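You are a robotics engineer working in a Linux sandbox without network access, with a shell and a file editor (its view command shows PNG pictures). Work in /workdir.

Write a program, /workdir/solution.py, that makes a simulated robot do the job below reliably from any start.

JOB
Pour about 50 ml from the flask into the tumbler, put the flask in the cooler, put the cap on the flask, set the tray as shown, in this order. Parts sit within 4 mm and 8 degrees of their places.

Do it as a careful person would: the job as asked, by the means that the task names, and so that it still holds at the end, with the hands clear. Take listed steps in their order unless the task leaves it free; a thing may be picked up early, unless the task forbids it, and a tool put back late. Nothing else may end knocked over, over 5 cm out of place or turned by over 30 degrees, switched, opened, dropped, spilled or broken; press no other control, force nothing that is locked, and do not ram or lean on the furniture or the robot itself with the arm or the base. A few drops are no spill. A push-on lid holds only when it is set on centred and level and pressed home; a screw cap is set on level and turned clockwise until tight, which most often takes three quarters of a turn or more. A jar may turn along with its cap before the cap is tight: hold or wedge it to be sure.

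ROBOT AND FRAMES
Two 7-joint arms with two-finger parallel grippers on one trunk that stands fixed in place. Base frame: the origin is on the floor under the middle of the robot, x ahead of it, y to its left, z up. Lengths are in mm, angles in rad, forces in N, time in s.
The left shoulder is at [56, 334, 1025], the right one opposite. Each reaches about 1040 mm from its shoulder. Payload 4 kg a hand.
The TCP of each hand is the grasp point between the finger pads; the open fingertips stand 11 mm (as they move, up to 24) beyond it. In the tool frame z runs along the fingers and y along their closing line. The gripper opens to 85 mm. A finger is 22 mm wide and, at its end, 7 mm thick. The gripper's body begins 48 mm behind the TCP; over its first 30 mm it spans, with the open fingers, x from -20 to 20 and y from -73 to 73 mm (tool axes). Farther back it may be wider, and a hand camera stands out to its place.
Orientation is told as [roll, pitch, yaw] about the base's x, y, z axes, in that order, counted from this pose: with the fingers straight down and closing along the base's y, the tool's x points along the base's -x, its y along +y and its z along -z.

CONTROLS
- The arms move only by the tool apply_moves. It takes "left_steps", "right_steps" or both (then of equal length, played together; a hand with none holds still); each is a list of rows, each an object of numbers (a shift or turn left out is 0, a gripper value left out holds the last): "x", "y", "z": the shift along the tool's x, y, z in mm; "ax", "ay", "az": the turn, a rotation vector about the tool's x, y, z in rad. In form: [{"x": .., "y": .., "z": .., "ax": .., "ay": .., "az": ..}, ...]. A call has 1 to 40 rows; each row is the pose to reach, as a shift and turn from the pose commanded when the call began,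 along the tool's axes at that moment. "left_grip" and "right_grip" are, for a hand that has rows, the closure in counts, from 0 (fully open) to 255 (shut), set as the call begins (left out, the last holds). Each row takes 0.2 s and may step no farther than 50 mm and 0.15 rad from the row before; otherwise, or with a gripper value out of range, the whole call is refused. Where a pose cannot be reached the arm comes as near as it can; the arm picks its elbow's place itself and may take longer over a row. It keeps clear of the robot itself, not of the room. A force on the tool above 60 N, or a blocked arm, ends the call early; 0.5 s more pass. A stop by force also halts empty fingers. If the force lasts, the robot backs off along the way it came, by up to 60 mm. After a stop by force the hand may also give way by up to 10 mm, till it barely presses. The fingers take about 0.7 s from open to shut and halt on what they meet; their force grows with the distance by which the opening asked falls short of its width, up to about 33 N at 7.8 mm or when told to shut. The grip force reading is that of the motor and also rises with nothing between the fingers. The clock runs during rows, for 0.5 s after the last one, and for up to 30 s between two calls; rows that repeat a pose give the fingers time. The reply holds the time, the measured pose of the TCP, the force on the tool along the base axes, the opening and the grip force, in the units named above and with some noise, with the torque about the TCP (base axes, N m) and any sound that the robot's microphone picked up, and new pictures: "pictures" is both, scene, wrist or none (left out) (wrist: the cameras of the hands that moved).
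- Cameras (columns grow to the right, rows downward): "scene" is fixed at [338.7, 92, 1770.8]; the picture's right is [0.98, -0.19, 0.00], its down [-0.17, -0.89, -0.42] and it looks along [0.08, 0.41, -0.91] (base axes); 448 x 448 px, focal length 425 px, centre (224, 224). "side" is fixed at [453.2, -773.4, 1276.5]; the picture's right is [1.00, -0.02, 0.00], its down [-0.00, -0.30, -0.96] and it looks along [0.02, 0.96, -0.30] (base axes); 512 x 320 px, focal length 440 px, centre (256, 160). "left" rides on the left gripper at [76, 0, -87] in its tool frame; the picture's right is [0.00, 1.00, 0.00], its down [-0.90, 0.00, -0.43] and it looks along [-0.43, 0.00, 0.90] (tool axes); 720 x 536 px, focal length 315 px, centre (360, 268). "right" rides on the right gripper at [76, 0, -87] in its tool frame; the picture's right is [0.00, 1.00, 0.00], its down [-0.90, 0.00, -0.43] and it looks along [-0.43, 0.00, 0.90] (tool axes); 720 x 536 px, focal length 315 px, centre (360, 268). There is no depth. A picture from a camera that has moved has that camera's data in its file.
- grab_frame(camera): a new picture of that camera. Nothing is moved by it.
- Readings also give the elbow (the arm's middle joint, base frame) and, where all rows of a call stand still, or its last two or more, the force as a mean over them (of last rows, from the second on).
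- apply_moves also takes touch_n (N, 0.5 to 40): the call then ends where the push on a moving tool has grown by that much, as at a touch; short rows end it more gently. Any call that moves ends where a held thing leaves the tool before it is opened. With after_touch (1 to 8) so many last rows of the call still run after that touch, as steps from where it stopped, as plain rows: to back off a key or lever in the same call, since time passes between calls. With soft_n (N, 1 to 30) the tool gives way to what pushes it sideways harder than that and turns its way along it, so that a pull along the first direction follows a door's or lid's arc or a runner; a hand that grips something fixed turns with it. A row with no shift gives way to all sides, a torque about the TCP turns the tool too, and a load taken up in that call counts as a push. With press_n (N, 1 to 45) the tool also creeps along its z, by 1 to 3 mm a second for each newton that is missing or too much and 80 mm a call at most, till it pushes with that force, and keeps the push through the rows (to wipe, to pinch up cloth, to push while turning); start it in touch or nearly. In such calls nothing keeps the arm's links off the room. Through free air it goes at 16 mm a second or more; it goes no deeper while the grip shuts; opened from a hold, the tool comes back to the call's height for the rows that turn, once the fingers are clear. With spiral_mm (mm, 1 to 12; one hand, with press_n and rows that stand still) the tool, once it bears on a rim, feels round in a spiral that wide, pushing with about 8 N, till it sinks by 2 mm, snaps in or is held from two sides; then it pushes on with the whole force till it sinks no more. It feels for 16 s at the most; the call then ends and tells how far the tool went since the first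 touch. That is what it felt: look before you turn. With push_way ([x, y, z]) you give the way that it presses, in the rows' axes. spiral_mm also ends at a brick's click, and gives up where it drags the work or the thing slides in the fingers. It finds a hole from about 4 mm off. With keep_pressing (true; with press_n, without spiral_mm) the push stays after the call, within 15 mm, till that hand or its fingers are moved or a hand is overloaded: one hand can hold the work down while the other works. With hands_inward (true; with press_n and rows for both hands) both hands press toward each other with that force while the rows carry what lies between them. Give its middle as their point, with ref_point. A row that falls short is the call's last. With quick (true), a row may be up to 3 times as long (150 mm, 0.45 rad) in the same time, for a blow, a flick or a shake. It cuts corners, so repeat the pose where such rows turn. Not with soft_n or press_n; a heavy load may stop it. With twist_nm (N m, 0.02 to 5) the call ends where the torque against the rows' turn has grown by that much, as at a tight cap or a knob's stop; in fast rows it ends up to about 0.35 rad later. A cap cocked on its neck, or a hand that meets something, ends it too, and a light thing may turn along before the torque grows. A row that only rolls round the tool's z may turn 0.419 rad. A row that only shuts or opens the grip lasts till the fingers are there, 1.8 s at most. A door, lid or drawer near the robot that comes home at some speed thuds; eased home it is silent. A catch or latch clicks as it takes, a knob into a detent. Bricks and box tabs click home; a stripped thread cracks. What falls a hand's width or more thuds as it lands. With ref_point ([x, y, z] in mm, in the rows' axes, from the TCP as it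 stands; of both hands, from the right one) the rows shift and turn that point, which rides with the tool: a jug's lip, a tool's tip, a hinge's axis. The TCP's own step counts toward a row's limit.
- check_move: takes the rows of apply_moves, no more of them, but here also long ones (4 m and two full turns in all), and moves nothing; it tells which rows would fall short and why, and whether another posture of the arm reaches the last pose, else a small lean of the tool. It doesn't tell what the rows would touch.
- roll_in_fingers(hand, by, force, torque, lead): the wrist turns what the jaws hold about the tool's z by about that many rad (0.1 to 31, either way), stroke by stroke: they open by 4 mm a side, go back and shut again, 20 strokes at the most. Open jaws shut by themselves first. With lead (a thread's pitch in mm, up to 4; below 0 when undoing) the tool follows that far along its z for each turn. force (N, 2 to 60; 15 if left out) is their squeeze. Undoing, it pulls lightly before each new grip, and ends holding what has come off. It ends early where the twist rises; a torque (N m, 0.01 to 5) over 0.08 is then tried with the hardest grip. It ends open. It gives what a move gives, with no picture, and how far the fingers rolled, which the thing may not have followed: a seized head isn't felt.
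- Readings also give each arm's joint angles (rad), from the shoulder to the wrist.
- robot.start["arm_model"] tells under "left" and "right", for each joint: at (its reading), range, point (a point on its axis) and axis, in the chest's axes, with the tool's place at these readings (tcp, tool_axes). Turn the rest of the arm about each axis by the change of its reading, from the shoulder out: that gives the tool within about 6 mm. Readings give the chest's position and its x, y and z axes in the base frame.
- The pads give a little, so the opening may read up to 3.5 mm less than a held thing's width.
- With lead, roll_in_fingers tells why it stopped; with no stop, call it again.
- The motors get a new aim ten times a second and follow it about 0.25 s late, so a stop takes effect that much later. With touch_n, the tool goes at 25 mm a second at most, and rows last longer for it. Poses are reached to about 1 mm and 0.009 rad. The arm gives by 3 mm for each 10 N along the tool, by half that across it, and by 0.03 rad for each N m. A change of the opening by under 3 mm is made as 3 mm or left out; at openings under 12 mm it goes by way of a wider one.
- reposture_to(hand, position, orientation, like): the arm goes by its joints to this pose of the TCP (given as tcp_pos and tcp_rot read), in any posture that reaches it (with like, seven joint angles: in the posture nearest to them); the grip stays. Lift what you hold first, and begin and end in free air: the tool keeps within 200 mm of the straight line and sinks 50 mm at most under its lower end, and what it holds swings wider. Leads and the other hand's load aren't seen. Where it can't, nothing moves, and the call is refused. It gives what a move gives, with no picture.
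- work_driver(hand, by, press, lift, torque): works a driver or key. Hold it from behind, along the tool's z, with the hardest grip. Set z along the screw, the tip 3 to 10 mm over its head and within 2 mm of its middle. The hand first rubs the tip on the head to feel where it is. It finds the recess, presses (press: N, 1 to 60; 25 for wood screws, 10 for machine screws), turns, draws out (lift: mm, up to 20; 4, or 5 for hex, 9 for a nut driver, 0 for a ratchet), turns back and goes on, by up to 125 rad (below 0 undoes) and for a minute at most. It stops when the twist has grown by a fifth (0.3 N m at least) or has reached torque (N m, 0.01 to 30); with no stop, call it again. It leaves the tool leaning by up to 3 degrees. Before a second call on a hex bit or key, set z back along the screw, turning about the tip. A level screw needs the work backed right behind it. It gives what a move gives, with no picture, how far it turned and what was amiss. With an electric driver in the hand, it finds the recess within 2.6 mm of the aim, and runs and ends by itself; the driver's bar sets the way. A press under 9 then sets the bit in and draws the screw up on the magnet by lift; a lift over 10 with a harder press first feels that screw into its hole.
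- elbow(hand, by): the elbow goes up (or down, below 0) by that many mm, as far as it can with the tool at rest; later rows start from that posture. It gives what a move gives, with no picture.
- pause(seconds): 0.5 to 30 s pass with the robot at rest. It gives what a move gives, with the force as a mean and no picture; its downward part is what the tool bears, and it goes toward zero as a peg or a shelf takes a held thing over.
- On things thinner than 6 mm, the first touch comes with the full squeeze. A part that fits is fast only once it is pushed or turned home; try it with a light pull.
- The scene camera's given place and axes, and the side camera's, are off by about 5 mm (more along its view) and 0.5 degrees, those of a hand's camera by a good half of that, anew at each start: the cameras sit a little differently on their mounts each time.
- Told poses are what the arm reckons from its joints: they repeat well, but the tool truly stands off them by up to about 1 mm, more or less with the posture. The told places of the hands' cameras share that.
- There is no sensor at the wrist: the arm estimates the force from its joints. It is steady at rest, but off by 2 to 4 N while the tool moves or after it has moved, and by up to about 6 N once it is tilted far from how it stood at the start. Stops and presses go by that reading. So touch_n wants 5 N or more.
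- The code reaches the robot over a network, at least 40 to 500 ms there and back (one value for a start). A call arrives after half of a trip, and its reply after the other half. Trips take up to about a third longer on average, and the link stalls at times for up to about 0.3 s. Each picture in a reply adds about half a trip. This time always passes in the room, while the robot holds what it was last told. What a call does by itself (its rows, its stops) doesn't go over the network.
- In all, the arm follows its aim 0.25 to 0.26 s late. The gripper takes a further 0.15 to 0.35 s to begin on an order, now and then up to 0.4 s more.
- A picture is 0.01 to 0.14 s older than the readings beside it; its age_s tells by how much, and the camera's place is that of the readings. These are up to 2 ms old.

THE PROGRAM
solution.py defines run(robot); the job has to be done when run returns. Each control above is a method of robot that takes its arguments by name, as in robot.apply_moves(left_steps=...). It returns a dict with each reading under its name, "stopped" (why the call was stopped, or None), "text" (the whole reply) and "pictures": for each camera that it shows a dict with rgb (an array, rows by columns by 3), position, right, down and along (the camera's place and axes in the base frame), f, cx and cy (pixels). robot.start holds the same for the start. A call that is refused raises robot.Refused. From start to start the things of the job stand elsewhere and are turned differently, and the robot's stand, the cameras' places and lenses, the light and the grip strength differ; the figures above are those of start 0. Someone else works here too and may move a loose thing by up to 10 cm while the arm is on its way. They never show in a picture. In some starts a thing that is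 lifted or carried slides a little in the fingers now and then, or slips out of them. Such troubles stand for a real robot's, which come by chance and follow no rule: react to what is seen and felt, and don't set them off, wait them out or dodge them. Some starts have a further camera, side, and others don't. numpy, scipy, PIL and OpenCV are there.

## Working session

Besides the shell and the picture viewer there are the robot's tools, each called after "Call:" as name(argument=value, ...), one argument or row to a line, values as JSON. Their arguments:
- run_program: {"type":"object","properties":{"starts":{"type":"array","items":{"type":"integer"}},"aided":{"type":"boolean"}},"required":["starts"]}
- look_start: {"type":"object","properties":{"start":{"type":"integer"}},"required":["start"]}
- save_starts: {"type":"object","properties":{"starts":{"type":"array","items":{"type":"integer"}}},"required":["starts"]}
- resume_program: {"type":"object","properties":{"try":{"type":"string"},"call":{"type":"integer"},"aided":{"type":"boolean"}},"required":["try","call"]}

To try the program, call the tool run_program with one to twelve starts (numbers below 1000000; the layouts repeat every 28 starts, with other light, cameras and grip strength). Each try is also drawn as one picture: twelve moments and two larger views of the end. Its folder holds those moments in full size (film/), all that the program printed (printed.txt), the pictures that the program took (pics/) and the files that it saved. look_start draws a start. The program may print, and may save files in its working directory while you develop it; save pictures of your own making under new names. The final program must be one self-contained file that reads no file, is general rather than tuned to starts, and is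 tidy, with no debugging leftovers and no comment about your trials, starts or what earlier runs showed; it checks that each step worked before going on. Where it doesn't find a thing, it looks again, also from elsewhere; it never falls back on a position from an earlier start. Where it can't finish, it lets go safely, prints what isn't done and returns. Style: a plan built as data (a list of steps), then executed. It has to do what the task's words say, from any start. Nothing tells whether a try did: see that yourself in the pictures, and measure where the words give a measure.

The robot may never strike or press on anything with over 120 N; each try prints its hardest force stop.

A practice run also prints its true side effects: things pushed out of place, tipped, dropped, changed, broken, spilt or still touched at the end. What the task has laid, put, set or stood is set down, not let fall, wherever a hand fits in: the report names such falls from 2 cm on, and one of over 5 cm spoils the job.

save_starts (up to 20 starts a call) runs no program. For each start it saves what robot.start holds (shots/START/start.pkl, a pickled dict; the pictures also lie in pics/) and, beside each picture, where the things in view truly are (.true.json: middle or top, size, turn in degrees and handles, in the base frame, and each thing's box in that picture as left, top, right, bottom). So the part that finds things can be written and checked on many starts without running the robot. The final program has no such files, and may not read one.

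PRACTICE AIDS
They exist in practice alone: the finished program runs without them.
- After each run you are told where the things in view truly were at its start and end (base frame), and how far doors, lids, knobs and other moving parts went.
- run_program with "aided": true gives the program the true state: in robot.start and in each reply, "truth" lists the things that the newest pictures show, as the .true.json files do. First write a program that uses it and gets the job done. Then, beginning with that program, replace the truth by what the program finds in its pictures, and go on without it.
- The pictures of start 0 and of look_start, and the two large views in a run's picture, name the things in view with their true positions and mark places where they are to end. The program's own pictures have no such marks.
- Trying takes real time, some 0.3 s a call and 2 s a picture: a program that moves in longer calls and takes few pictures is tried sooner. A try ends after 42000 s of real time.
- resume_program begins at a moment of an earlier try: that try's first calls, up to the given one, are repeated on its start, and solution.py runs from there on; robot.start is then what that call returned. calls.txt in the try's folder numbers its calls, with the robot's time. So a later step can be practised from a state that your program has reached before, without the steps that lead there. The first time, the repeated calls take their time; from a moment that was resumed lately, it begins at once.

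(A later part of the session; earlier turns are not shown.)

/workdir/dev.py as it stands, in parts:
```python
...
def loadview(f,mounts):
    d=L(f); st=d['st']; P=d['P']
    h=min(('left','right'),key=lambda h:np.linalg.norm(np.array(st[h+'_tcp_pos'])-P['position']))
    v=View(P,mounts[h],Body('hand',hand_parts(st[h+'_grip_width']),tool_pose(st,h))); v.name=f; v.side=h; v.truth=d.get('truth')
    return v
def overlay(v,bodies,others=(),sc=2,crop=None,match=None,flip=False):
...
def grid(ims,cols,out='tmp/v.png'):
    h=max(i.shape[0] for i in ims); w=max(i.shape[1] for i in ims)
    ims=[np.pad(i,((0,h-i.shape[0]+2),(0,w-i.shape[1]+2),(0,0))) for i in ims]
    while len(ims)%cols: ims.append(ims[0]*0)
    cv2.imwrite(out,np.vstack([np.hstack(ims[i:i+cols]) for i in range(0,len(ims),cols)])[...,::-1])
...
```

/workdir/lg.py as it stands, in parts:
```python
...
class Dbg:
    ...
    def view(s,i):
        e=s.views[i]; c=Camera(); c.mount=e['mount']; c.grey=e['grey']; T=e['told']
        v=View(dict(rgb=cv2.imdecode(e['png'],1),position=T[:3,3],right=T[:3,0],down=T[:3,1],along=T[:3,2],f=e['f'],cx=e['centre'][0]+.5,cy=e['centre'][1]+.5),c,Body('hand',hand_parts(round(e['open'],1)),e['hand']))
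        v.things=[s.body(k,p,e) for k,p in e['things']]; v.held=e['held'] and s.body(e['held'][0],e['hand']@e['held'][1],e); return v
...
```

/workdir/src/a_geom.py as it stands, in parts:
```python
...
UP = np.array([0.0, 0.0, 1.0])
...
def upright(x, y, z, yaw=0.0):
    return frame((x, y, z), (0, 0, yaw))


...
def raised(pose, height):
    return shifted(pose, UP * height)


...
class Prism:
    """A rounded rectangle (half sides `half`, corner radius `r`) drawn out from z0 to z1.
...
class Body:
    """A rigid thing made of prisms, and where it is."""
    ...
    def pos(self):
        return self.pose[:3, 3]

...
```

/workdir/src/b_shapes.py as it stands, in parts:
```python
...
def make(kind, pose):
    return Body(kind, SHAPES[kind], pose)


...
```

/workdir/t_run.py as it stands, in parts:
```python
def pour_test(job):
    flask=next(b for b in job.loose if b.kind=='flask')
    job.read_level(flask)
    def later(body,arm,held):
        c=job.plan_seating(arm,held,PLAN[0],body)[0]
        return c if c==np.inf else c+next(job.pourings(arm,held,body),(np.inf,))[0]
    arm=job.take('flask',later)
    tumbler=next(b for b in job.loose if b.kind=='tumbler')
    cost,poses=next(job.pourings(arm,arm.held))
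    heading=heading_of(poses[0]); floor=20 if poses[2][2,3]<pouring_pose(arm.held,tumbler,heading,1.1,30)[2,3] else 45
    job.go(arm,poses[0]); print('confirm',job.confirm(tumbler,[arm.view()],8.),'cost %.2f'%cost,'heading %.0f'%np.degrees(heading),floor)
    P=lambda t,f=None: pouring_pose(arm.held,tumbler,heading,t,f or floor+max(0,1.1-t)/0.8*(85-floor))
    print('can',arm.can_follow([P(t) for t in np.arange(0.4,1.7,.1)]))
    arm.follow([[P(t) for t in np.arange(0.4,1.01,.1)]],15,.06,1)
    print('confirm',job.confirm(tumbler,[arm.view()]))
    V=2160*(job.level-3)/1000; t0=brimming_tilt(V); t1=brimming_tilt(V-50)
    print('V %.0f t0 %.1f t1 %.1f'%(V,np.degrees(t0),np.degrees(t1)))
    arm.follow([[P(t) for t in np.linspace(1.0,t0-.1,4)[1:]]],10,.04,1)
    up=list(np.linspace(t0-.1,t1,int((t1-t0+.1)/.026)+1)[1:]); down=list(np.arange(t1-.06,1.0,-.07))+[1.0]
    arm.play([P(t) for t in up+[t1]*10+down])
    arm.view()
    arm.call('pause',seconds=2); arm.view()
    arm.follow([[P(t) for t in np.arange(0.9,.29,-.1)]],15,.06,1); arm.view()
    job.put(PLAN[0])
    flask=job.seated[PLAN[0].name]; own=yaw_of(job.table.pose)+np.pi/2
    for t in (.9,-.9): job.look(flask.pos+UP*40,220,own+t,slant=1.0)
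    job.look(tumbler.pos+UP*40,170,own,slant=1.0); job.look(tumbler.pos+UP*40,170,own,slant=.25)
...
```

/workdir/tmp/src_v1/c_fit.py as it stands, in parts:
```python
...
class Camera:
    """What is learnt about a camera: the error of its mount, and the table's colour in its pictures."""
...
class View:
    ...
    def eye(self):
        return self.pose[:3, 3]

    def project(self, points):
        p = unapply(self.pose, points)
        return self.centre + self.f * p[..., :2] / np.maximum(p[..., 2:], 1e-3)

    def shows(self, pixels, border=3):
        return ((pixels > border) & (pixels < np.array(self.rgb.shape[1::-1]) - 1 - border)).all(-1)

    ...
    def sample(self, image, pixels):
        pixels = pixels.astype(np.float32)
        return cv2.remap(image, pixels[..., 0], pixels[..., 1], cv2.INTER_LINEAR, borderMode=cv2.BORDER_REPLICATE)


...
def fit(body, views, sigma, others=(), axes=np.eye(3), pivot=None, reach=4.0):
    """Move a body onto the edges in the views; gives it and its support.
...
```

Call:
run_program(
  starts=[3,5,0,1],
  aided=true,
)

```text
start 3: the program ran to its end; ended at 162 s after 61 calls; force stops 0; side effects: none; picture: runs/011_start3/film.png
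truly, at the start (base frame, mm): flask middle [617.0, -476.0, 809.0], turned -7.0 degrees; tumbler middle [582.0, -298.0, 774.0], turned -170.0 degrees; cooler top [694.0, -131.0, 748.0], turned 99.0 degrees; bamboo drinks tray middle [647.0, -86.0, 760.0], turned -81.0 degrees; wooden saucer middle [588.0, 129.0, 748.0], turned -98.0 degrees; wooden saucer middle [674.0, 129.0, 748.0], turned 91.0 degrees; blue tea cup middle [876.0, 193.0, 774.0], turned 66.0 degrees; drink stirrer middle [642.0, 208.0, 799.0], turned -88.0 degrees; drink stirrer middle [690.0, 210.0, 799.0], turned -88.0 degrees; smoked plum pot middle [642.0, -385.0, 758.0], turned 129.0 degrees; toothpick pot middle [699.0, -286.0, 769.0], turned 66.0 degrees; wooden pot lid middle [821.0, -423.0, 755.0], turned 101.0 degrees; carrying handle middle [665.0, 249.0, 833.0], turned -88.0 degrees; drilled block middle [665.0, 231.0, 756.0], turned 2.0 degrees
truly, at the end (base frame, mm): flask middle [617.0, -476.0, 809.0], turned -7.0 degrees; tumbler middle [582.0, -298.0, 774.0], turned -170.0 degrees; cooler top [694.0, -131.0, 748.0], turned 99.0 degrees; bamboo drinks tray middle [647.0, -86.0, 760.0], turned -81.0 degrees; wooden saucer middle [588.0, 129.0, 748.0], turned -98.0 degrees; wooden saucer middle [674.0, 129.0, 748.0], turned 91.0 degrees; blue tea cup middle [876.0, 193.0, 774.0], turned 66.0 degrees; drink stirrer middle [642.0, 208.0, 799.0], turned -88.0 degrees; drink stirrer middle [690.0, 210.0, 799.0], turned -88.0 degrees; smoked plum pot middle [642.0, -385.0, 758.0], turned 129.0 degrees; toothpick pot middle [699.0, -286.0, 769.0], turned 66.0 degrees; wooden pot lid middle [821.0, -423.0, 755.0], turned 101.0 degrees; carrying handle middle [665.0, 249.0, 833.0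], turned -88.0 degrees; handle divider middle [610.0, -595.0, 809.0], turned -90.0 degrees; slotted stand middle [610.0, -595.0, 752.0], turned -90.0 degrees; cap middle [742.0, -344.0, 748.0], turned 69.0 degrees
level 69.4244678315722 [-1.7 -1.6 65.8] 0.45756473124205826
TROUBLE the flask could not be grasped

start 5: the program ran to its end; ended at 522 s after 271 calls; force stops 0; side effects: dt picks is still touched; picture: runs/011_start5/film.png
truly, at the start (base frame, mm): flask middle [456.0, -455.0, 809.0], turned 178.0 degrees; tumbler middle [506.0, -358.0, 774.0], turned 174.0 degrees; cooler top [610.0, -147.0, 748.0], turned 90.0 degrees; bamboo drinks tray middle [570.0, -95.0, 760.0], turned -90.0 degrees; wooden saucer middle [415.0, 32.0, 748.0], turned -75.0 degrees; wooden saucer middle [534.0, 112.0, 748.0], turned 112.0 degrees; blue tea cup middle [623.0, 111.0, 774.0], turned 163.0 degrees; drink stirrer middle [558.0, 234.0, 799.0], turned -85.0 degrees; drink stirrer middle [606.0, 238.0, 799.0], turned -85.0 degrees; smoked plum pot middle [591.0, -366.0, 758.0], turned 175.0 degrees; toothpick pot middle [445.0, -62.0, 769.0], turned -11.0 degrees; wooden pot lid middle [595.0, -469.0, 755.0], turned 29.0 degrees; carrying handle middle [579.0, 276.0, 833.0], turned -85.0 degrees; drilled block middle [580.0, 258.0, 756.0], turned 5.0 degrees; cap middle [432.0, -238.0, 748.0], turned 160.0 degrees
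truly, at the end (base frame, mm): flask middle [610.0, -149.0, 817.0], turned -90.0 degrees; tumbler middle [527.0, 2.0, 794.0], turned -156.0 degrees; cooler top [610.0, -147.0, 748.0], turned 90.0 degrees; bamboo drinks tray middle [570.0, -95.0, 760.0], turned -90.0 degrees; wooden saucer middle [611.0, 3.0, 756.0], turned -75.0 degrees; wooden saucer middle [528.0, 2.0, 756.0], turned 112.0 degrees; blue tea cup middle [611.0, 3.0, 794.0], turned 149.0 degrees; drink stirrer middle [558.0, 234.0, 799.0], turned -85.0 degrees; drink stirrer middle [606.0, 238.0, 799.0], turned -85.0 degrees; smoked plum pot middle [530.0, -194.0, 766.0], turned -125.0 degrees; toothpick pot middle [577.0, -172.0, 963.0], turned 68.0 degrees; wooden pot lid middle [530.0, -194.0, 793.0], turned 60.0 degrees; carrying handle middle [579.0, 276.0, 833.0], turned -85.0 degrees; cap middle [610.0, -149.0, 881.0], turned 161.0 degrees; leaflet middle [786.0, -95.0, 873.0], turned -94.0 degrees; folded blue t-shirt middle [385.0, 486.0, 770.0], turned -89.0 degrees
level 66.39001582816456 [ 2.3  1.7 68.2] 0.4922540765767939
confirm True cost 0.69 heading 45 45
can True
confirm True
V 141 t0 77.7 t1 84.3
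cap on the flask [ 1.2 -1.3  1. ] 102
far saucer [-0.1 -0.1 -0. ] 121
near saucer [ 1.  -1.3  0. ] 172
cup on the far saucer [-0.3  0.  -0. ] 192
tumbler on the near saucer [-0.7 -0.1  0. ] 213
plum pot [ 0.6 -0.2  0.2] 233
lid on the pot [ 3.2 -1.1 -1.4] 261
TROUBLE the hand did not arrive (out of reach)

start 0: the program ran to its end; ended at 627 s after 370 calls; force stops 0; side effects: dt stirrer1 is still touched; picture: runs/011_start0/film.png
truly, at the start (base frame, mm): flask middle [547.0, 230.0, 809.0], turned 73.0 degrees; tumbler middle [662.0, 232.0, 774.0], turned -140.0 degrees; cooler top [548.0, 475.0, 748.0], turned 133.0 degrees; bamboo drinks tray middle [483.0, 486.0, 760.0], turned -47.0 degrees; wooden saucer middle [249.0, 579.0, 748.0], turned 128.0 degrees; wooden saucer middle [309.0, 650.0, 748.0], turned 89.0 degrees; blue tea cup middle [444.0, 840.0, 774.0], turned 106.0 degrees; drink stirrer middle [214.0, 678.0, 799.0], turned -45.0 degrees; drink stirrer middle [248.0, 711.0, 799.0], turned -45.0 degrees; smoked plum pot middle [615.0, 304.0, 758.0], turned 141.0 degrees; toothpick pot middle [739.0, 219.0, 769.0], turned 117.0 degrees; wooden pot lid middle [814.0, 419.0, 755.0], turned -99.0 degrees; carrying handle middle [203.0, 723.0, 833.0], turned -45.0 degrees; drilled block middle [216.0, 710.0, 756.0], turned 45.0 degrees; cap middle [477.0, 299.0, 748.0], turned -175.0 degrees; folded blue t-shirt middle [-71.0, 757.0, 770.0], turned -44.0 degrees
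truly, at the end (base frame, mm): flask middle [546.0, 473.0, 817.0], turned 132.0 degrees; tumbler middle [385.0, 528.0, 794.0], turned -97.0 degrees; cooler top [547.0, 474.0, 748.0], turned 133.0 degrees; bamboo drinks tray middle [482.0, 484.0, 760.0], turned -47.0 degrees; wooden saucer middle [385.0, 527.0, 756.0], turned 80.0 degrees; wooden saucer middle [445.0, 584.0, 756.0], turned 12.0 degrees; blue tea cup middle [445.0, 584.0, 794.0], turned 0.0 degrees; drink stirrer middle [440.0, 494.0, 829.0], turned 163.0 degrees; drink stirrer middle [474.0, 527.0, 802.0], turned 178.0 degrees; smoked plum pot middle [522.0, 383.0, 766.0], turned 79.0 degrees; toothpick pot middle [596.0, 433.0, 777.0], turned -125.0 degrees; wooden pot lid middle [522.0, 383.0, 793.0], turned -85.0 degrees; carrying handle middle [203.0, 723.0, 833.0], turned -46.0 degrees; cap middle [546.0, 473.0, 881.0], turned -177.0 degrees; leaflet middle [628.0, 635.0, 873.0], turned -45.0 degrees; drilled block middle [216.0, 710.0, 756.0], turned 44.0 degrees
level 59.373257920959304 [-0.6 -0.3 60.2] 0.5951235392519041
confirm True cost 0.99 heading -90 45
can True
confirm True
V 124 t0 80.0 t1 86.6
cap on the flask [-0.1 -0.8  2.3] 102
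far saucer [-0.3 -0.3  0. ] 120
near saucer [-0.1 -0.4  0.1] 138
cup on the far saucer [-0.5 -0.1 -0.1] 156
tumbler on the near saucer [-0.8  0.3 -0. ] 174
plum pot [ 0.6 -0.6  0.1] 192
lid on the pot [-0.2  2.1  0.3] 218
toothpick pot [0.4 0.3 0. ] 236
far stirrer [ 1.4  0.9 -0. ] 254
TROUBLE the stirrer does not go into its seat

start 1: the program ran to its end; ended at 251 s after 110 calls; force stops 0; side effects: none; picture: runs/011_start1/film.png
truly, at the start (base frame, mm): flask middle [387.0, -817.0, 809.0], turned 178.0 degrees; tumbler middle [247.0, -573.0, 774.0], turned -6.0 degrees; cooler top [447.0, -539.0, 748.0], turned 43.0 degrees; bamboo drinks tray middle [458.0, -474.0, 760.0], turned -137.0 degrees; wooden saucer middle [731.0, -149.0, 748.0], turned 45.0 degrees; wooden saucer middle [649.0, -374.0, 748.0], turned 130.0 degrees; blue tea cup middle [827.0, -399.0, 774.0], turned -101.0 degrees; drink stirrer middle [640.0, -223.0, 799.0], turned -133.0 degrees; drink stirrer middle [675.0, -255.0, 799.0], turned -133.0 degrees; smoked plum pot middle [346.0, -649.0, 758.0], turned -71.0 degrees; toothpick pot middle [237.0, -737.0, 769.0], turned 54.0 degrees; wooden pot lid middle [293.0, -841.0, 755.0], turned 55.0 degrees; carrying handle middle [684.0, -210.0, 833.0], turned -133.0 degrees; leaflet middle [629.0, -624.0, 873.0], turned -137.0 degrees
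truly, at the end (base frame, mm): flask middle [448.0, -539.0, 817.0], turned -140.0 degrees; tumbler middle [247.0, -573.0, 774.0], turned -6.0 degrees; cooler top [447.0, -539.0, 748.0], turned 43.0 degrees; bamboo drinks tray middle [458.0, -474.0, 760.0], turned -137.0 degrees; wooden saucer middle [731.0, -149.0, 748.0], turned 45.0 degrees; wooden saucer middle [558.0, -437.0, 756.0], turned 128.0 degrees; blue tea cup middle [827.0, -399.0, 774.0], turned -101.0 degrees; drink stirrer middle [640.0, -223.0, 799.0], turned -133.0 degrees; drink stirrer middle [675.0, -255.0, 799.0], turned -133.0 degrees; smoked plum pot middle [346.0, -649.0, 758.0], turned -71.0 degrees; toothpick pot middle [237.0, -737.0, 769.0], turned 54.0 degrees; wooden pot lid middle [293.0, -841.0, 755.0], turned 55.0 degrees; carrying handle middle [684.0, -210.0, 833.0], turned -133.0 degrees; cap middle [448.0, -539.0, 881.0], turned 107.0 degrees; leaflet middle [629.0, -624.0, 873.0], turned -137.0 degrees; drilled block middle [672.0, -223.0, 756.0], turned -43.0 degrees
level 53.936227316047166 [-3.2 -1.1 62. ] 0.4462997216781466
confirm True cost 1.17 heading -120 45
can True
confirm True
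V 128 t0 79.5 t1 86.1
cap on the flask [ 0.6 -0.9  1.4] 89
far saucer [-0.   0.1 -0.1] 108
TROUBLE there is no clear way for the hand
```

```bash
cd /workdir && python3 lg.py 011_start5 22 62 | cut -c1-170 && python3 - <<'E'
from lg import *
ims=[]
for r in ('011_start5','011_start0','011_start1'):
    D=Dbg(r); idx=[i for i,v in enumerate(D.views) if v['by'][-1]=='pour_test' or v['by'][-2:]==['pour_test','look']]
    print(r,idx)
    for i in [idx[k] for k in (2,3,4,5,7)]:
        v=D.view(i); im=enh(v.rgb)[::-1,::-1][20:520,170:550].copy(); cv2.putText(im,str(i),(5,20),0,.7,(255,255,0),2); ims.append(im)
grid(ims,5)
E
```

```text
22 r survey/look view[8]
23 r look/go  {'right_grip': 2} [ 665.4 -376.9  996.7] w85.2 F[-1.5, -0.9, -1.6] 
24 r survey/look view[9]
25 r look/go  {'right_grip': 2} [ 396.8 -524.4  929.3] w85.2 F[-0.8, 0.6, -0.1] 
26 r read_level/look view[10]
27 r go/lift_elbow elbow {'hand': 'right', 'by': 32.22965790316675} [ 397.2 -524.3  929.5] w85.2 F[-1.1, -0.1, -1.0] 
28 r go/go   [ 459.7 -543.4 1134.7] w85.2 F[-1.7, -0.7, -0.6] 
29 l look/go  {'left_grip': 2} [ 357.5 -354.7  869. ] w85.2 F[-0.8, 0.4, 1.0] 
30 l read_level/look view[11]
31 l go/go   [ 456.9  550.9 1134. ] w85.2 F[-0.2, 0.6, -0.7] 
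32 r take/go  {'right_grip': 70} [ 456.2 -454.8  914.2] w62.4 F[-2.7, -0.9, 0.3] 
33 r pour_test/take view[12] flask 0.49 [-1.4 -0.3 -0. ] 0.5d
34 r take/move   [ 454.8 -455.5  915.1] w62.4 F[-2.1, -0.2, -0.7] 
35 r take/move  {'touch_n': 8} [ 454.7 -455.6  819.7] w62.4 F[-1.9, -1.3, 1.8] 
36 r take/close_on view[13] flask 0.39 [-0.7 -0.3 -0. ] 0.6d
37 r close_on/grip  {'right_grip': 254} [ 454.8 -455.4  819.2] w48.0 F[-1.7, -1.0, 1.3] 
38 r close_on/watch view[14] flask 0.40 [-0.2 -0.1  0.2] 0.2d flask 0.45 [-0.3 -1.6  0.1] 1.0d
39 r rise/move   [ 455.3 -455.4  837. ] w48.0 F[-1.1, -1.1, -2.8] 
40 r pour_test/go   [ 426.8 -437.2  908.5] w48.0 F[-0.4, -0.1, -2.7] 
41 r run/pour_test view[15] tumbler 0.73 [-0.3 -0.8  0. ] 0.0d
42 r pour_test/can_follow check_move  [ 426.8 -437.2  908.5] w48.0 F[-0.4, -0.1, -2.7] 
43 r run/pour_test   [ 459.3 -404.   853.9] w48.0 F[-1.9, 0.2, -0.7] 
44 r run/pour_test view[16] tumbler 0.57 [0.4 1.  0.1] 0.0d
45 r run/pour_test   [ 457.8 -406.3  833.2] w48.0 F[-2.1, -0.3, -1.4] 
46 r run/pour_test   [ 459.5 -403.7  854.5] w48.0 F[-1.7, -1.9, -2.3] 
47 r run/pour_test view[17]
48 r run/pour_test pause {'seconds': 2} [ 459.5 -403.8  855. ] w48.0 F[-1.4, -1.4, -1.8] 
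49 r run/pour_test view[18]
50 r run/pour_test   [ 426.5 -437.2  909.3] w48.0 F[0.1, 0.0, -2.4] 
51 r run/pour_test view[19]
52 r seat/go   [ 609.8 -146.9  873. ] w48.0 F[-1.3, -0.4, -1.3] 
53 r sight/watch view[20] flask 0.41 [-0.4 -0.2 -0.2] 0.1d flask 0.46 [ 2.1 -0.5 -0.2] 1.2d tray 0.80 [-0.1 -0.5 -0.2] 0.0d
54 r seat/move   [ 610.  -147.4  863.6] w48.0 F[-2.9, -1.0, -1.0] 
55 r sight/watch view[21] flask 0.39 [ 0.1 -0.2 -0.1] 0.3d flask 0.54 [-4.6  0.4 -3.9] 1.5d tray 0.82 [ 0.1 -0.   0.1] 0.0d
56 r seat/move   [ 610.  -147.7  863.1] w48.0 F[-2.9, -1.1, -1.0] 
57 r seat/move  {'touch_n': 6} [ 609.7 -147.9  827.2] w48.0 F[-2.8, -0.8, 1.1] 
58 r seat/watch view[22] flask 0.53 [-0.4 -0.2  0.4] 0.3d flask 0.48 [ 1.6 -0.3  1.6] 2.0d
59 r release/grip  {'right_grip': 82} [ 609.4 -148.1  826.1] w57.6 F[-2.4, -0.4, -1.4] 
60 r rise/move   [ 609.7 -147.7  922.5] w57.3 F[-0.7, -1.3, -2.4] 
61 r pour_test/put view[23] tray 0.89 [ 0.1  0.2 -0.3] 0.0d flask 0.57 [-0.8 -1.1  0.1] 0.5d
011_start5 [15, 16, 17, 18, 19, 24, 25, 26, 27]
011_start0 [16, 17, 18, 19, 20, 25, 26, 27, 28]
011_start1 [12, 13, 14, 15, 16, 21, 22, 23, 24]
```

View /workdir/tmp/v.png

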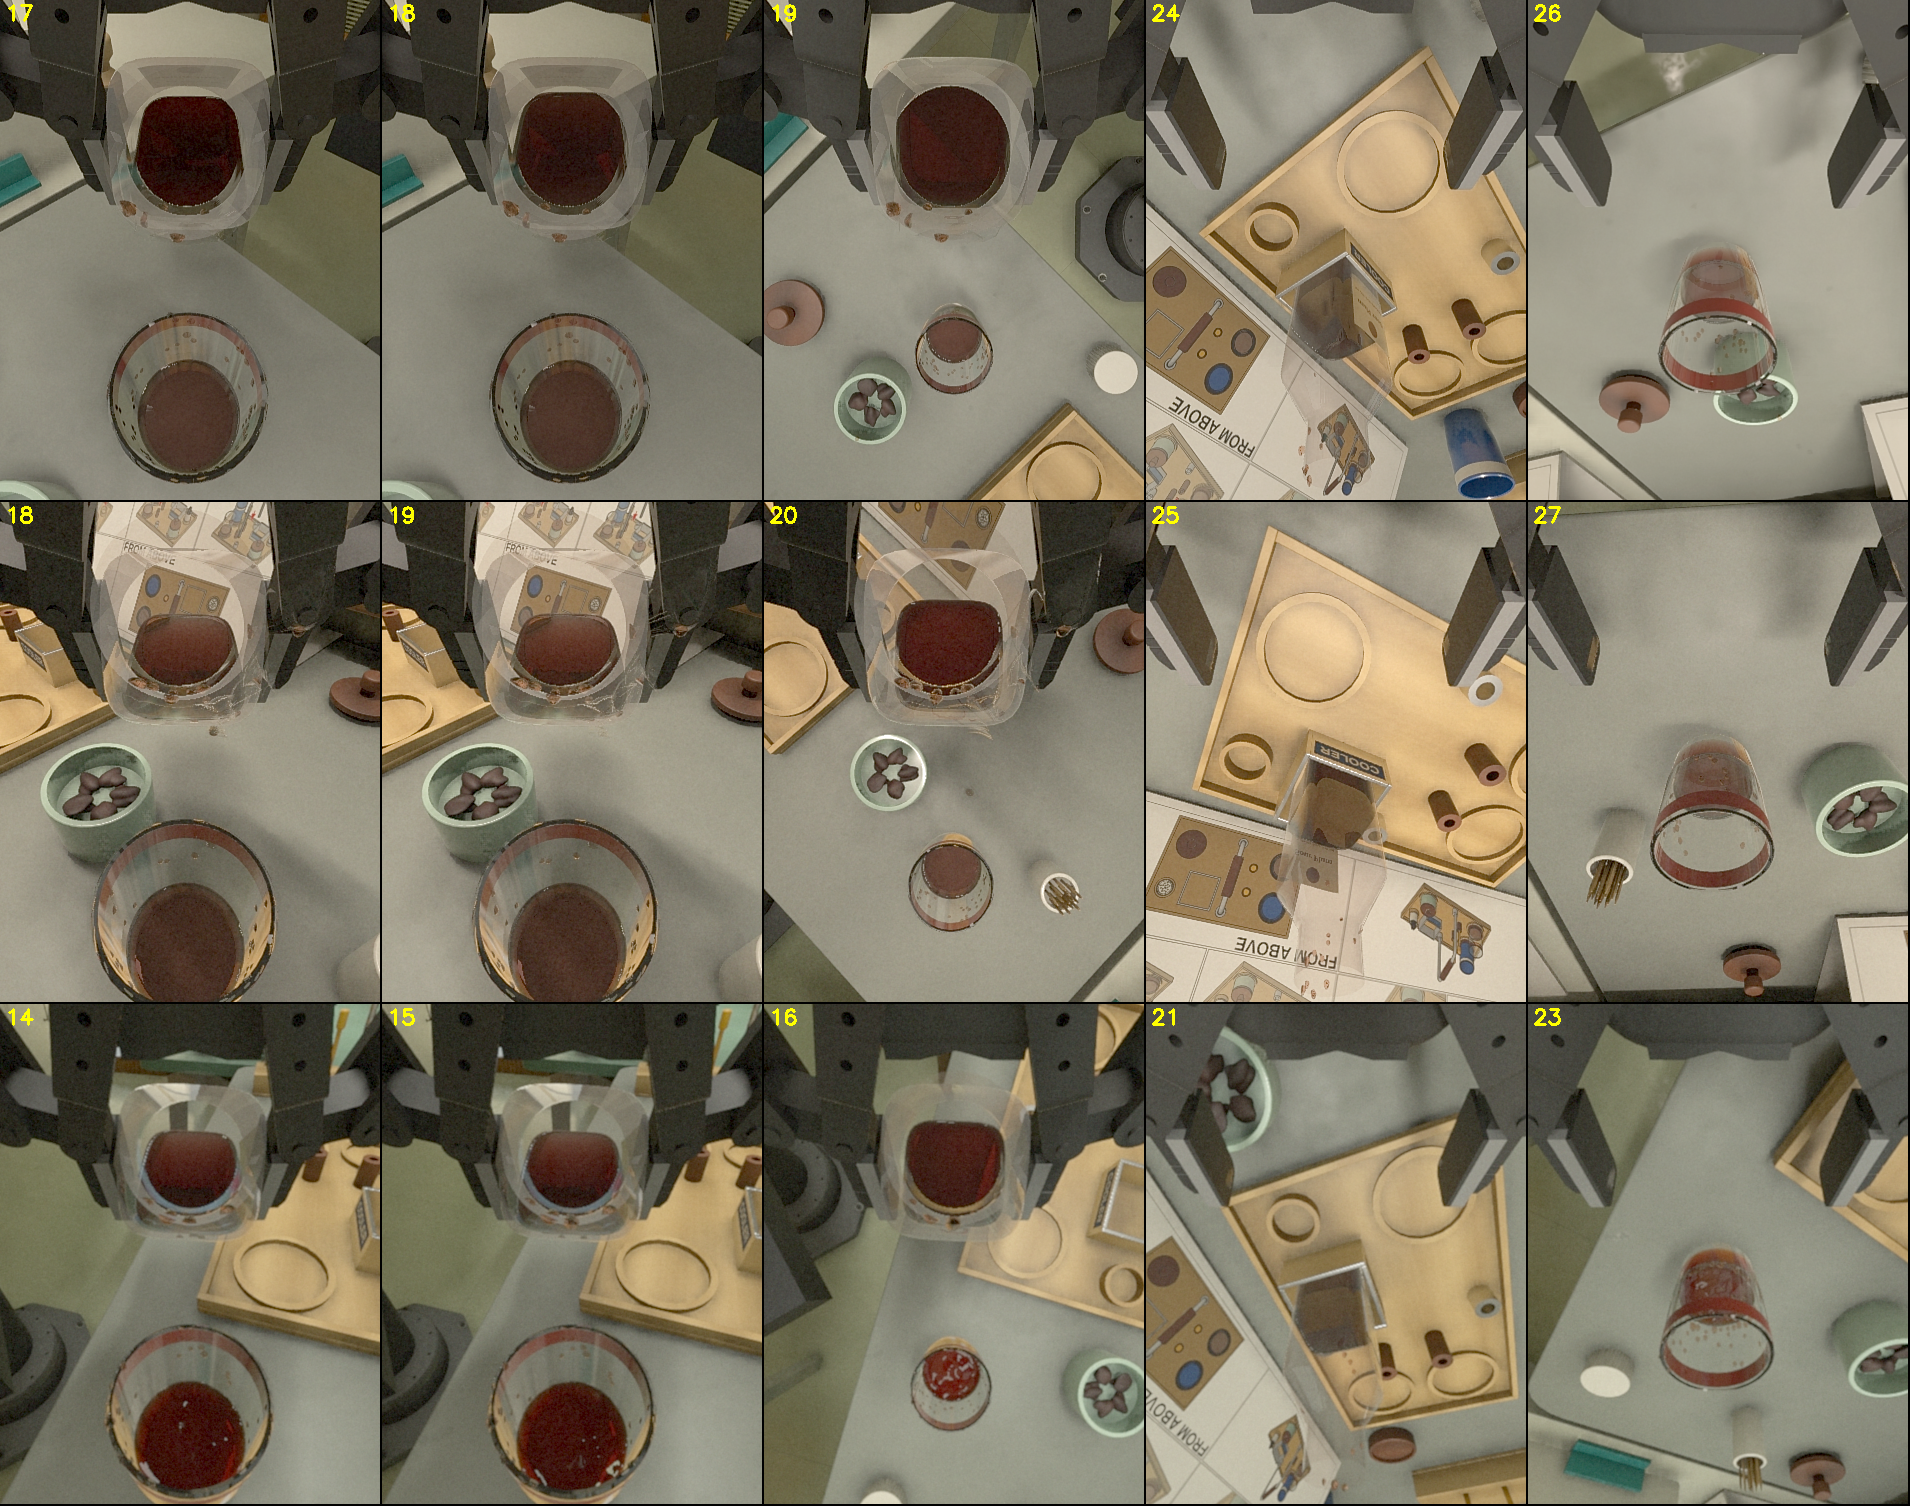

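```bash
cd /workdir && cat > c9.py <<'E'
from lg import *
np.set_printoptions(precision=2)
def disc_score(v,tum,z,r,arc=True):
    a=np.linspace(0,2*np.pi,72,endpoint=False); n=np.c_[np.cos(a),np.sin(a),0*a]
    p=tum.pos+n*r+UP*z
    t=(tum.pos[2]+68-p[:,2])/(v.eye[2]-p[:,2]); q=p+t[:,None]*(v.eye-p)
    ok=np.linalg.norm((q-tum.pos)[:,:2],axis=1)<23
    i,o=v.project(p-n*.8),v.project(p+n*.8); ok&=v.shows(i)&v.shows(o)
    if ok.sum()<8: return 0
    d=v.sample(v.tones,o[ok][None])[0]-v.sample(v.tones,i[ok][None])[0]
    return np.mean(np.clip(d[:,0]-d[:,1],-.5,.5))
for r in ('011_start5','011_start0','011_start1'):
    D=Dbg(r); idx=[i for i,v in enumerate(D.views) if v['by'][-1]=='pour_test' or v['by'][-2:]==['pour_test','look']]
    Z=np.arange(15,55,.5); R=np.arange(19,25.5,.25); S=[]
    for i in [idx[k] for k in (2,4,7,8)]:
        v=D.view(i); tum=[b for b in v.things if b.kind=='tumbler'][0]
        tum,s=fit(tum,[v],(2,2,0,0,0,0),reach=3.)
        s_=np.array([[disc_score(v,tum,z,rr) for z in Z] for rr in R]); S.append(s_)
        print(r,i,'%.2f'%s,tum.pos,'z at r=21,22,23:',[(Z[s_[k].argmax()],round(s_[k].max(),2)) for k in (8,12,16)],'free',[(R[a],Z[b]) for a,b in [np.unravel_index(s_.argmax(),s_.shape)]])
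    s_=sum(S); a,b=np.unravel_index(s_.argmax(),s_.shape); print('joint',R[a],Z[b])
    V=[D.view(idx[k]) for k in (5,6)]; fl=[b for b in V[0].things if b.kind=='flask'][0]
    for l in (35,42,49):
        j,s=fit(make('juice',raised(fl.pose,l)),V,(1.5,1.5,8,0,0,.05),[b for b in V[0].things if b is not fl],reach=8.); print('  flask',D.views[idx[5]]['level'].round(1),j.pos-fl.pos,'%.2f'%s)
E
python3 c9.py
```

```text
011_start5 17 0.61 [ 505.74 -357.95  740.14] z at r=21,22,23: [(np.float64(31.5), np.float32(0.41)), (np.float64(28.0), np.float32(0.5)), (np.float64(22.5), np.float32(0.47))] free [(np.float64(21.75), np.float64(28.5))]
011_start5 19 0.70 [ 505.66 -359.12  740.14] z at r=21,22,23: [(np.float64(31.0), np.float32(0.48)), (np.float64(27.0), np.float32(0.5)), (np.float64(23.0), np.float32(0.5))] free [(np.float64(22.0), np.float64(27.0))]
011_start5 26 0.76 [ 505.17 -358.52  740.14] z at r=21,22,23: [(np.float64(25.5), np.float64(0.34)), (np.float64(24.5), np.float64(0.33)), (np.float64(23.5), np.float64(0.33))] free [(np.float64(19.0), np.float64(27.5))]
011_start5 27 0.62 [ 505.84 -358.39  740.14] z at r=21,22,23: [(np.float64(31.0), np.float32(0.44)), (np.float64(27.5), np.float32(0.5)), (np.float64(23.5), np.float32(0.49))] free [(np.float64(22.0), np.float64(27.5))]
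joint 22.75 23.5
  flask 68.2 [-0.39 -0.51 27.09] 0.20
  flask 68.2 [-0.05 -0.87 44.57] 0.37
  flask 68.2 [-1.73  0.73 58.65] 0.51
011_start0 18 0.58 [662.45 232.1  740.  ] z at r=21,22,23: [(np.float64(31.5), np.float32(0.48)), (np.float64(27.0), np.float32(0.49)), (np.float64(23.5), np.float32(0.48))] free [(np.float64(22.25), np.float64(25.5))]
011_start0 20 0.74 [662.1  232.92 740.  ] z at r=21,22,23: [(np.float64(33.0), np.float32(0.44)), (np.float64(29.5), np.float32(0.47)), (np.float64(26.0), np.float32(0.5))] free [(np.float64(23.25), np.float64(25.0))]
011_start0 27 0.78 [661.84 231.94 740.  ] z at r=21,22,23: [(np.float64(26.0), np.float64(0.4)), (np.float64(25.0), np.float64(0.39)), (np.float64(24.0), np.float64(0.38))] free [(np.float64(20.75), np.float64(26.0))]
011_start0 28 0.69 [661.36 230.48 740.  ] z at r=21,22,23: [(np.float64(43.0), np.float32(0.28)), (np.float64(33.5), np.float32(0.31)), (np.float64(24.0), np.float32(0.35))] free [(np.float64(24.0), np.float64(15.0))]
joint 23.25 23.5
  flask 60.2 [-0.45  0.32 26.02] 0.21
  flask 60.2 [ 0.52  0.3  48.56] 0.50
  flask 60.2 [ 0.31  0.29 48.65] 0.50
011_start1 14 0.59 [ 248.71 -573.49  739.89] z at r=21,22,23: [(np.float64(31.5), np.float32(0.5)), (np.float64(25.5), np.float32(0.5)), (np.float64(23.0), np.float32(0.5))] free [(np.float64(20.75), np.float64(32.0))]
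011_start1 16 0.63 [ 248.   -573.4   739.89] z at r=21,22,23: [(np.float64(27.0), np.float32(0.5)), (np.float64(23.0), np.float32(0.5)), (np.float64(20.0), np.float32(0.5))] free [(np.float64(21.0), np.float64(27.0))]
011_start1 23 0.71 [ 247.63 -572.98  739.89] z at r=21,22,23: [(np.float64(27.5), np.float64(0.49)), (np.float64(26.5), np.float64(0.49)), (np.float64(25.5), np.float64(0.49))] free [(np.float64(23.75), np.float64(24.5))]
011_start1 24 0.56 [ 248.   -573.84  739.89] z at r=21,22,23: [(np.float64(34.5), np.float32(0.48)), (np.float64(31.0), np.float32(0.49)), (np.float64(27.0), np.float32(0.49))] free [(np.float64(22.0), np.float64(31.0))]
joint 23.0 25.5
  flask 62.0 [-0.82  0.65 25.69] 0.13
  flask 62.0 [ 0.36 -1.61 50.94] 0.43
  flask 62.0 [ 0.35 -1.59 50.96] 0.43
```

```bash
cd /workdir && sed -i 's/n\*.8),v.project(p+n\*.8)/n*.5),v.project(p+n*.5)/; s/np.clip(d\[:,0\]-d\[:,1\],-.5,.5)/np.tanh(d[:,0]-d[:,1])/; s/(Z\[s_\[k\].argmax()\],round(s_\[k\].max(),2))/(float(Z[s_[k].argmax()]),round(float(s_[k].max()),2))/; s/\[(R\[a\],Z\[b\]) for/[(float(R[a]),float(Z[b])) for/' c9.py && python3 c9.py | grep -v flask; python3 - <<'E'
from lg import *
ims=[]
def show(v,tum,zs):
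    k=np.linalg.norm(v.eye-tum.pos)/42
    B=[tum]+[Body('d',[Prism(z-1,z,r,edges='t',clear=True)],tum.pose) for z,r in zs]
    ims.append(overlay(v,B,sc=k,crop=620,flip=False))
for r,i in (('011_start5',26),('011_start0',27),('011_start1',23)):
    v=Dbg(r).view(i); tum=[b for b in v.things if b.kind=='tumbler'][0]; tum,s=fit(tum,[v],(2,2,0,0,0,0),reach=3.)
    show(v,tum,[(0,22.6),(25,22)])
m={h:Camera() for h in('left','right')}
for h,x in L('tmp/ba.pkl')[0].items(): m[h].mount=x
for f in ('fl','p82','fl2'):
    v=loadview(f'runs/006_start6/{f}.pkl',m); tum,s=fit(make('tumbler',upright(628,-245.5,740)),[v],(2,2,1,0,0,0),reach=3.); print(tum.pos,s); show(v,tum,[(0,22.6),(10,21)])
grid(ims,3)
E
```

```text
011_start5 17 0.61 [ 505.74 -357.95  740.14] z at r=21,22,23: [(31.0, 0.41), (28.0, 0.61), (23.5, 0.55)] free [(22.25, 27.0)]
011_start5 19 0.70 [ 505.66 -359.12  740.14] z at r=21,22,23: [(29.5, 0.51), (26.5, 0.56), (23.5, 0.56)] free [(22.5, 25.0)]
011_start5 26 0.76 [ 505.17 -358.52  740.14] z at r=21,22,23: [(25.5, 0.24), (24.5, 0.23), (23.5, 0.23)] free [(19.0, 27.5)]
011_start5 27 0.62 [ 505.84 -358.39  740.14] z at r=21,22,23: [(30.5, 0.4), (27.0, 0.59), (23.5, 0.59)] free [(22.5, 25.5)]
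joint 22.75 24.0
011_start0 18 0.58 [662.45 232.1  740.  ] z at r=21,22,23: [(30.0, 0.52), (27.5, 0.59), (24.5, 0.56)] free [(22.5, 26.0)]
011_start0 20 0.74 [662.1  232.92 740.  ] z at r=21,22,23: [(31.5, 0.42), (28.5, 0.53), (25.0, 0.56)] free [(22.75, 26.0)]
011_start0 27 0.78 [661.84 231.94 740.  ] z at r=21,22,23: [(26.0, 0.27), (25.0, 0.27), (24.0, 0.26)] free [(19.5, 27.5)]
011_start0 28 0.69 [661.36 230.48 740.  ] z at r=21,22,23: [(46.5, 0.27), (37.5, 0.29), (28.5, 0.31)] free [(24.5, 15.0)]
joint 23.25 24.0
011_start1 14 0.59 [ 248.71 -573.49  739.89] z at r=21,22,23: [(31.0, 0.82), (28.0, 0.89), (25.0, 0.88)] free [(22.25, 27.0)]
011_start1 16 0.63 [ 248.   -573.4   739.89] z at r=21,22,23: [(28.0, 0.71), (24.0, 0.79), (20.0, 0.78)] free [(22.0, 24.0)]
011_start1 23 0.71 [ 247.63 -572.98  739.89] z at r=21,22,23: [(27.5, 0.39), (26.5, 0.39), (25.0, 0.4)] free [(20.0, 28.5)]
011_start1 24 0.56 [ 248.   -573.84  739.89] z at r=21,22,23: [(31.0, 0.69), (28.5, 0.71), (24.5, 0.66)] free [(21.75, 29.5)]
joint 22.0 26.5
[ 627.2 -245.1  740.1] 0.8511691995127503
[ 627.6 -244.7  739.9] 0.8251768498426456
[ 627.6 -244.8  739.9] 0.8293747461089512
```

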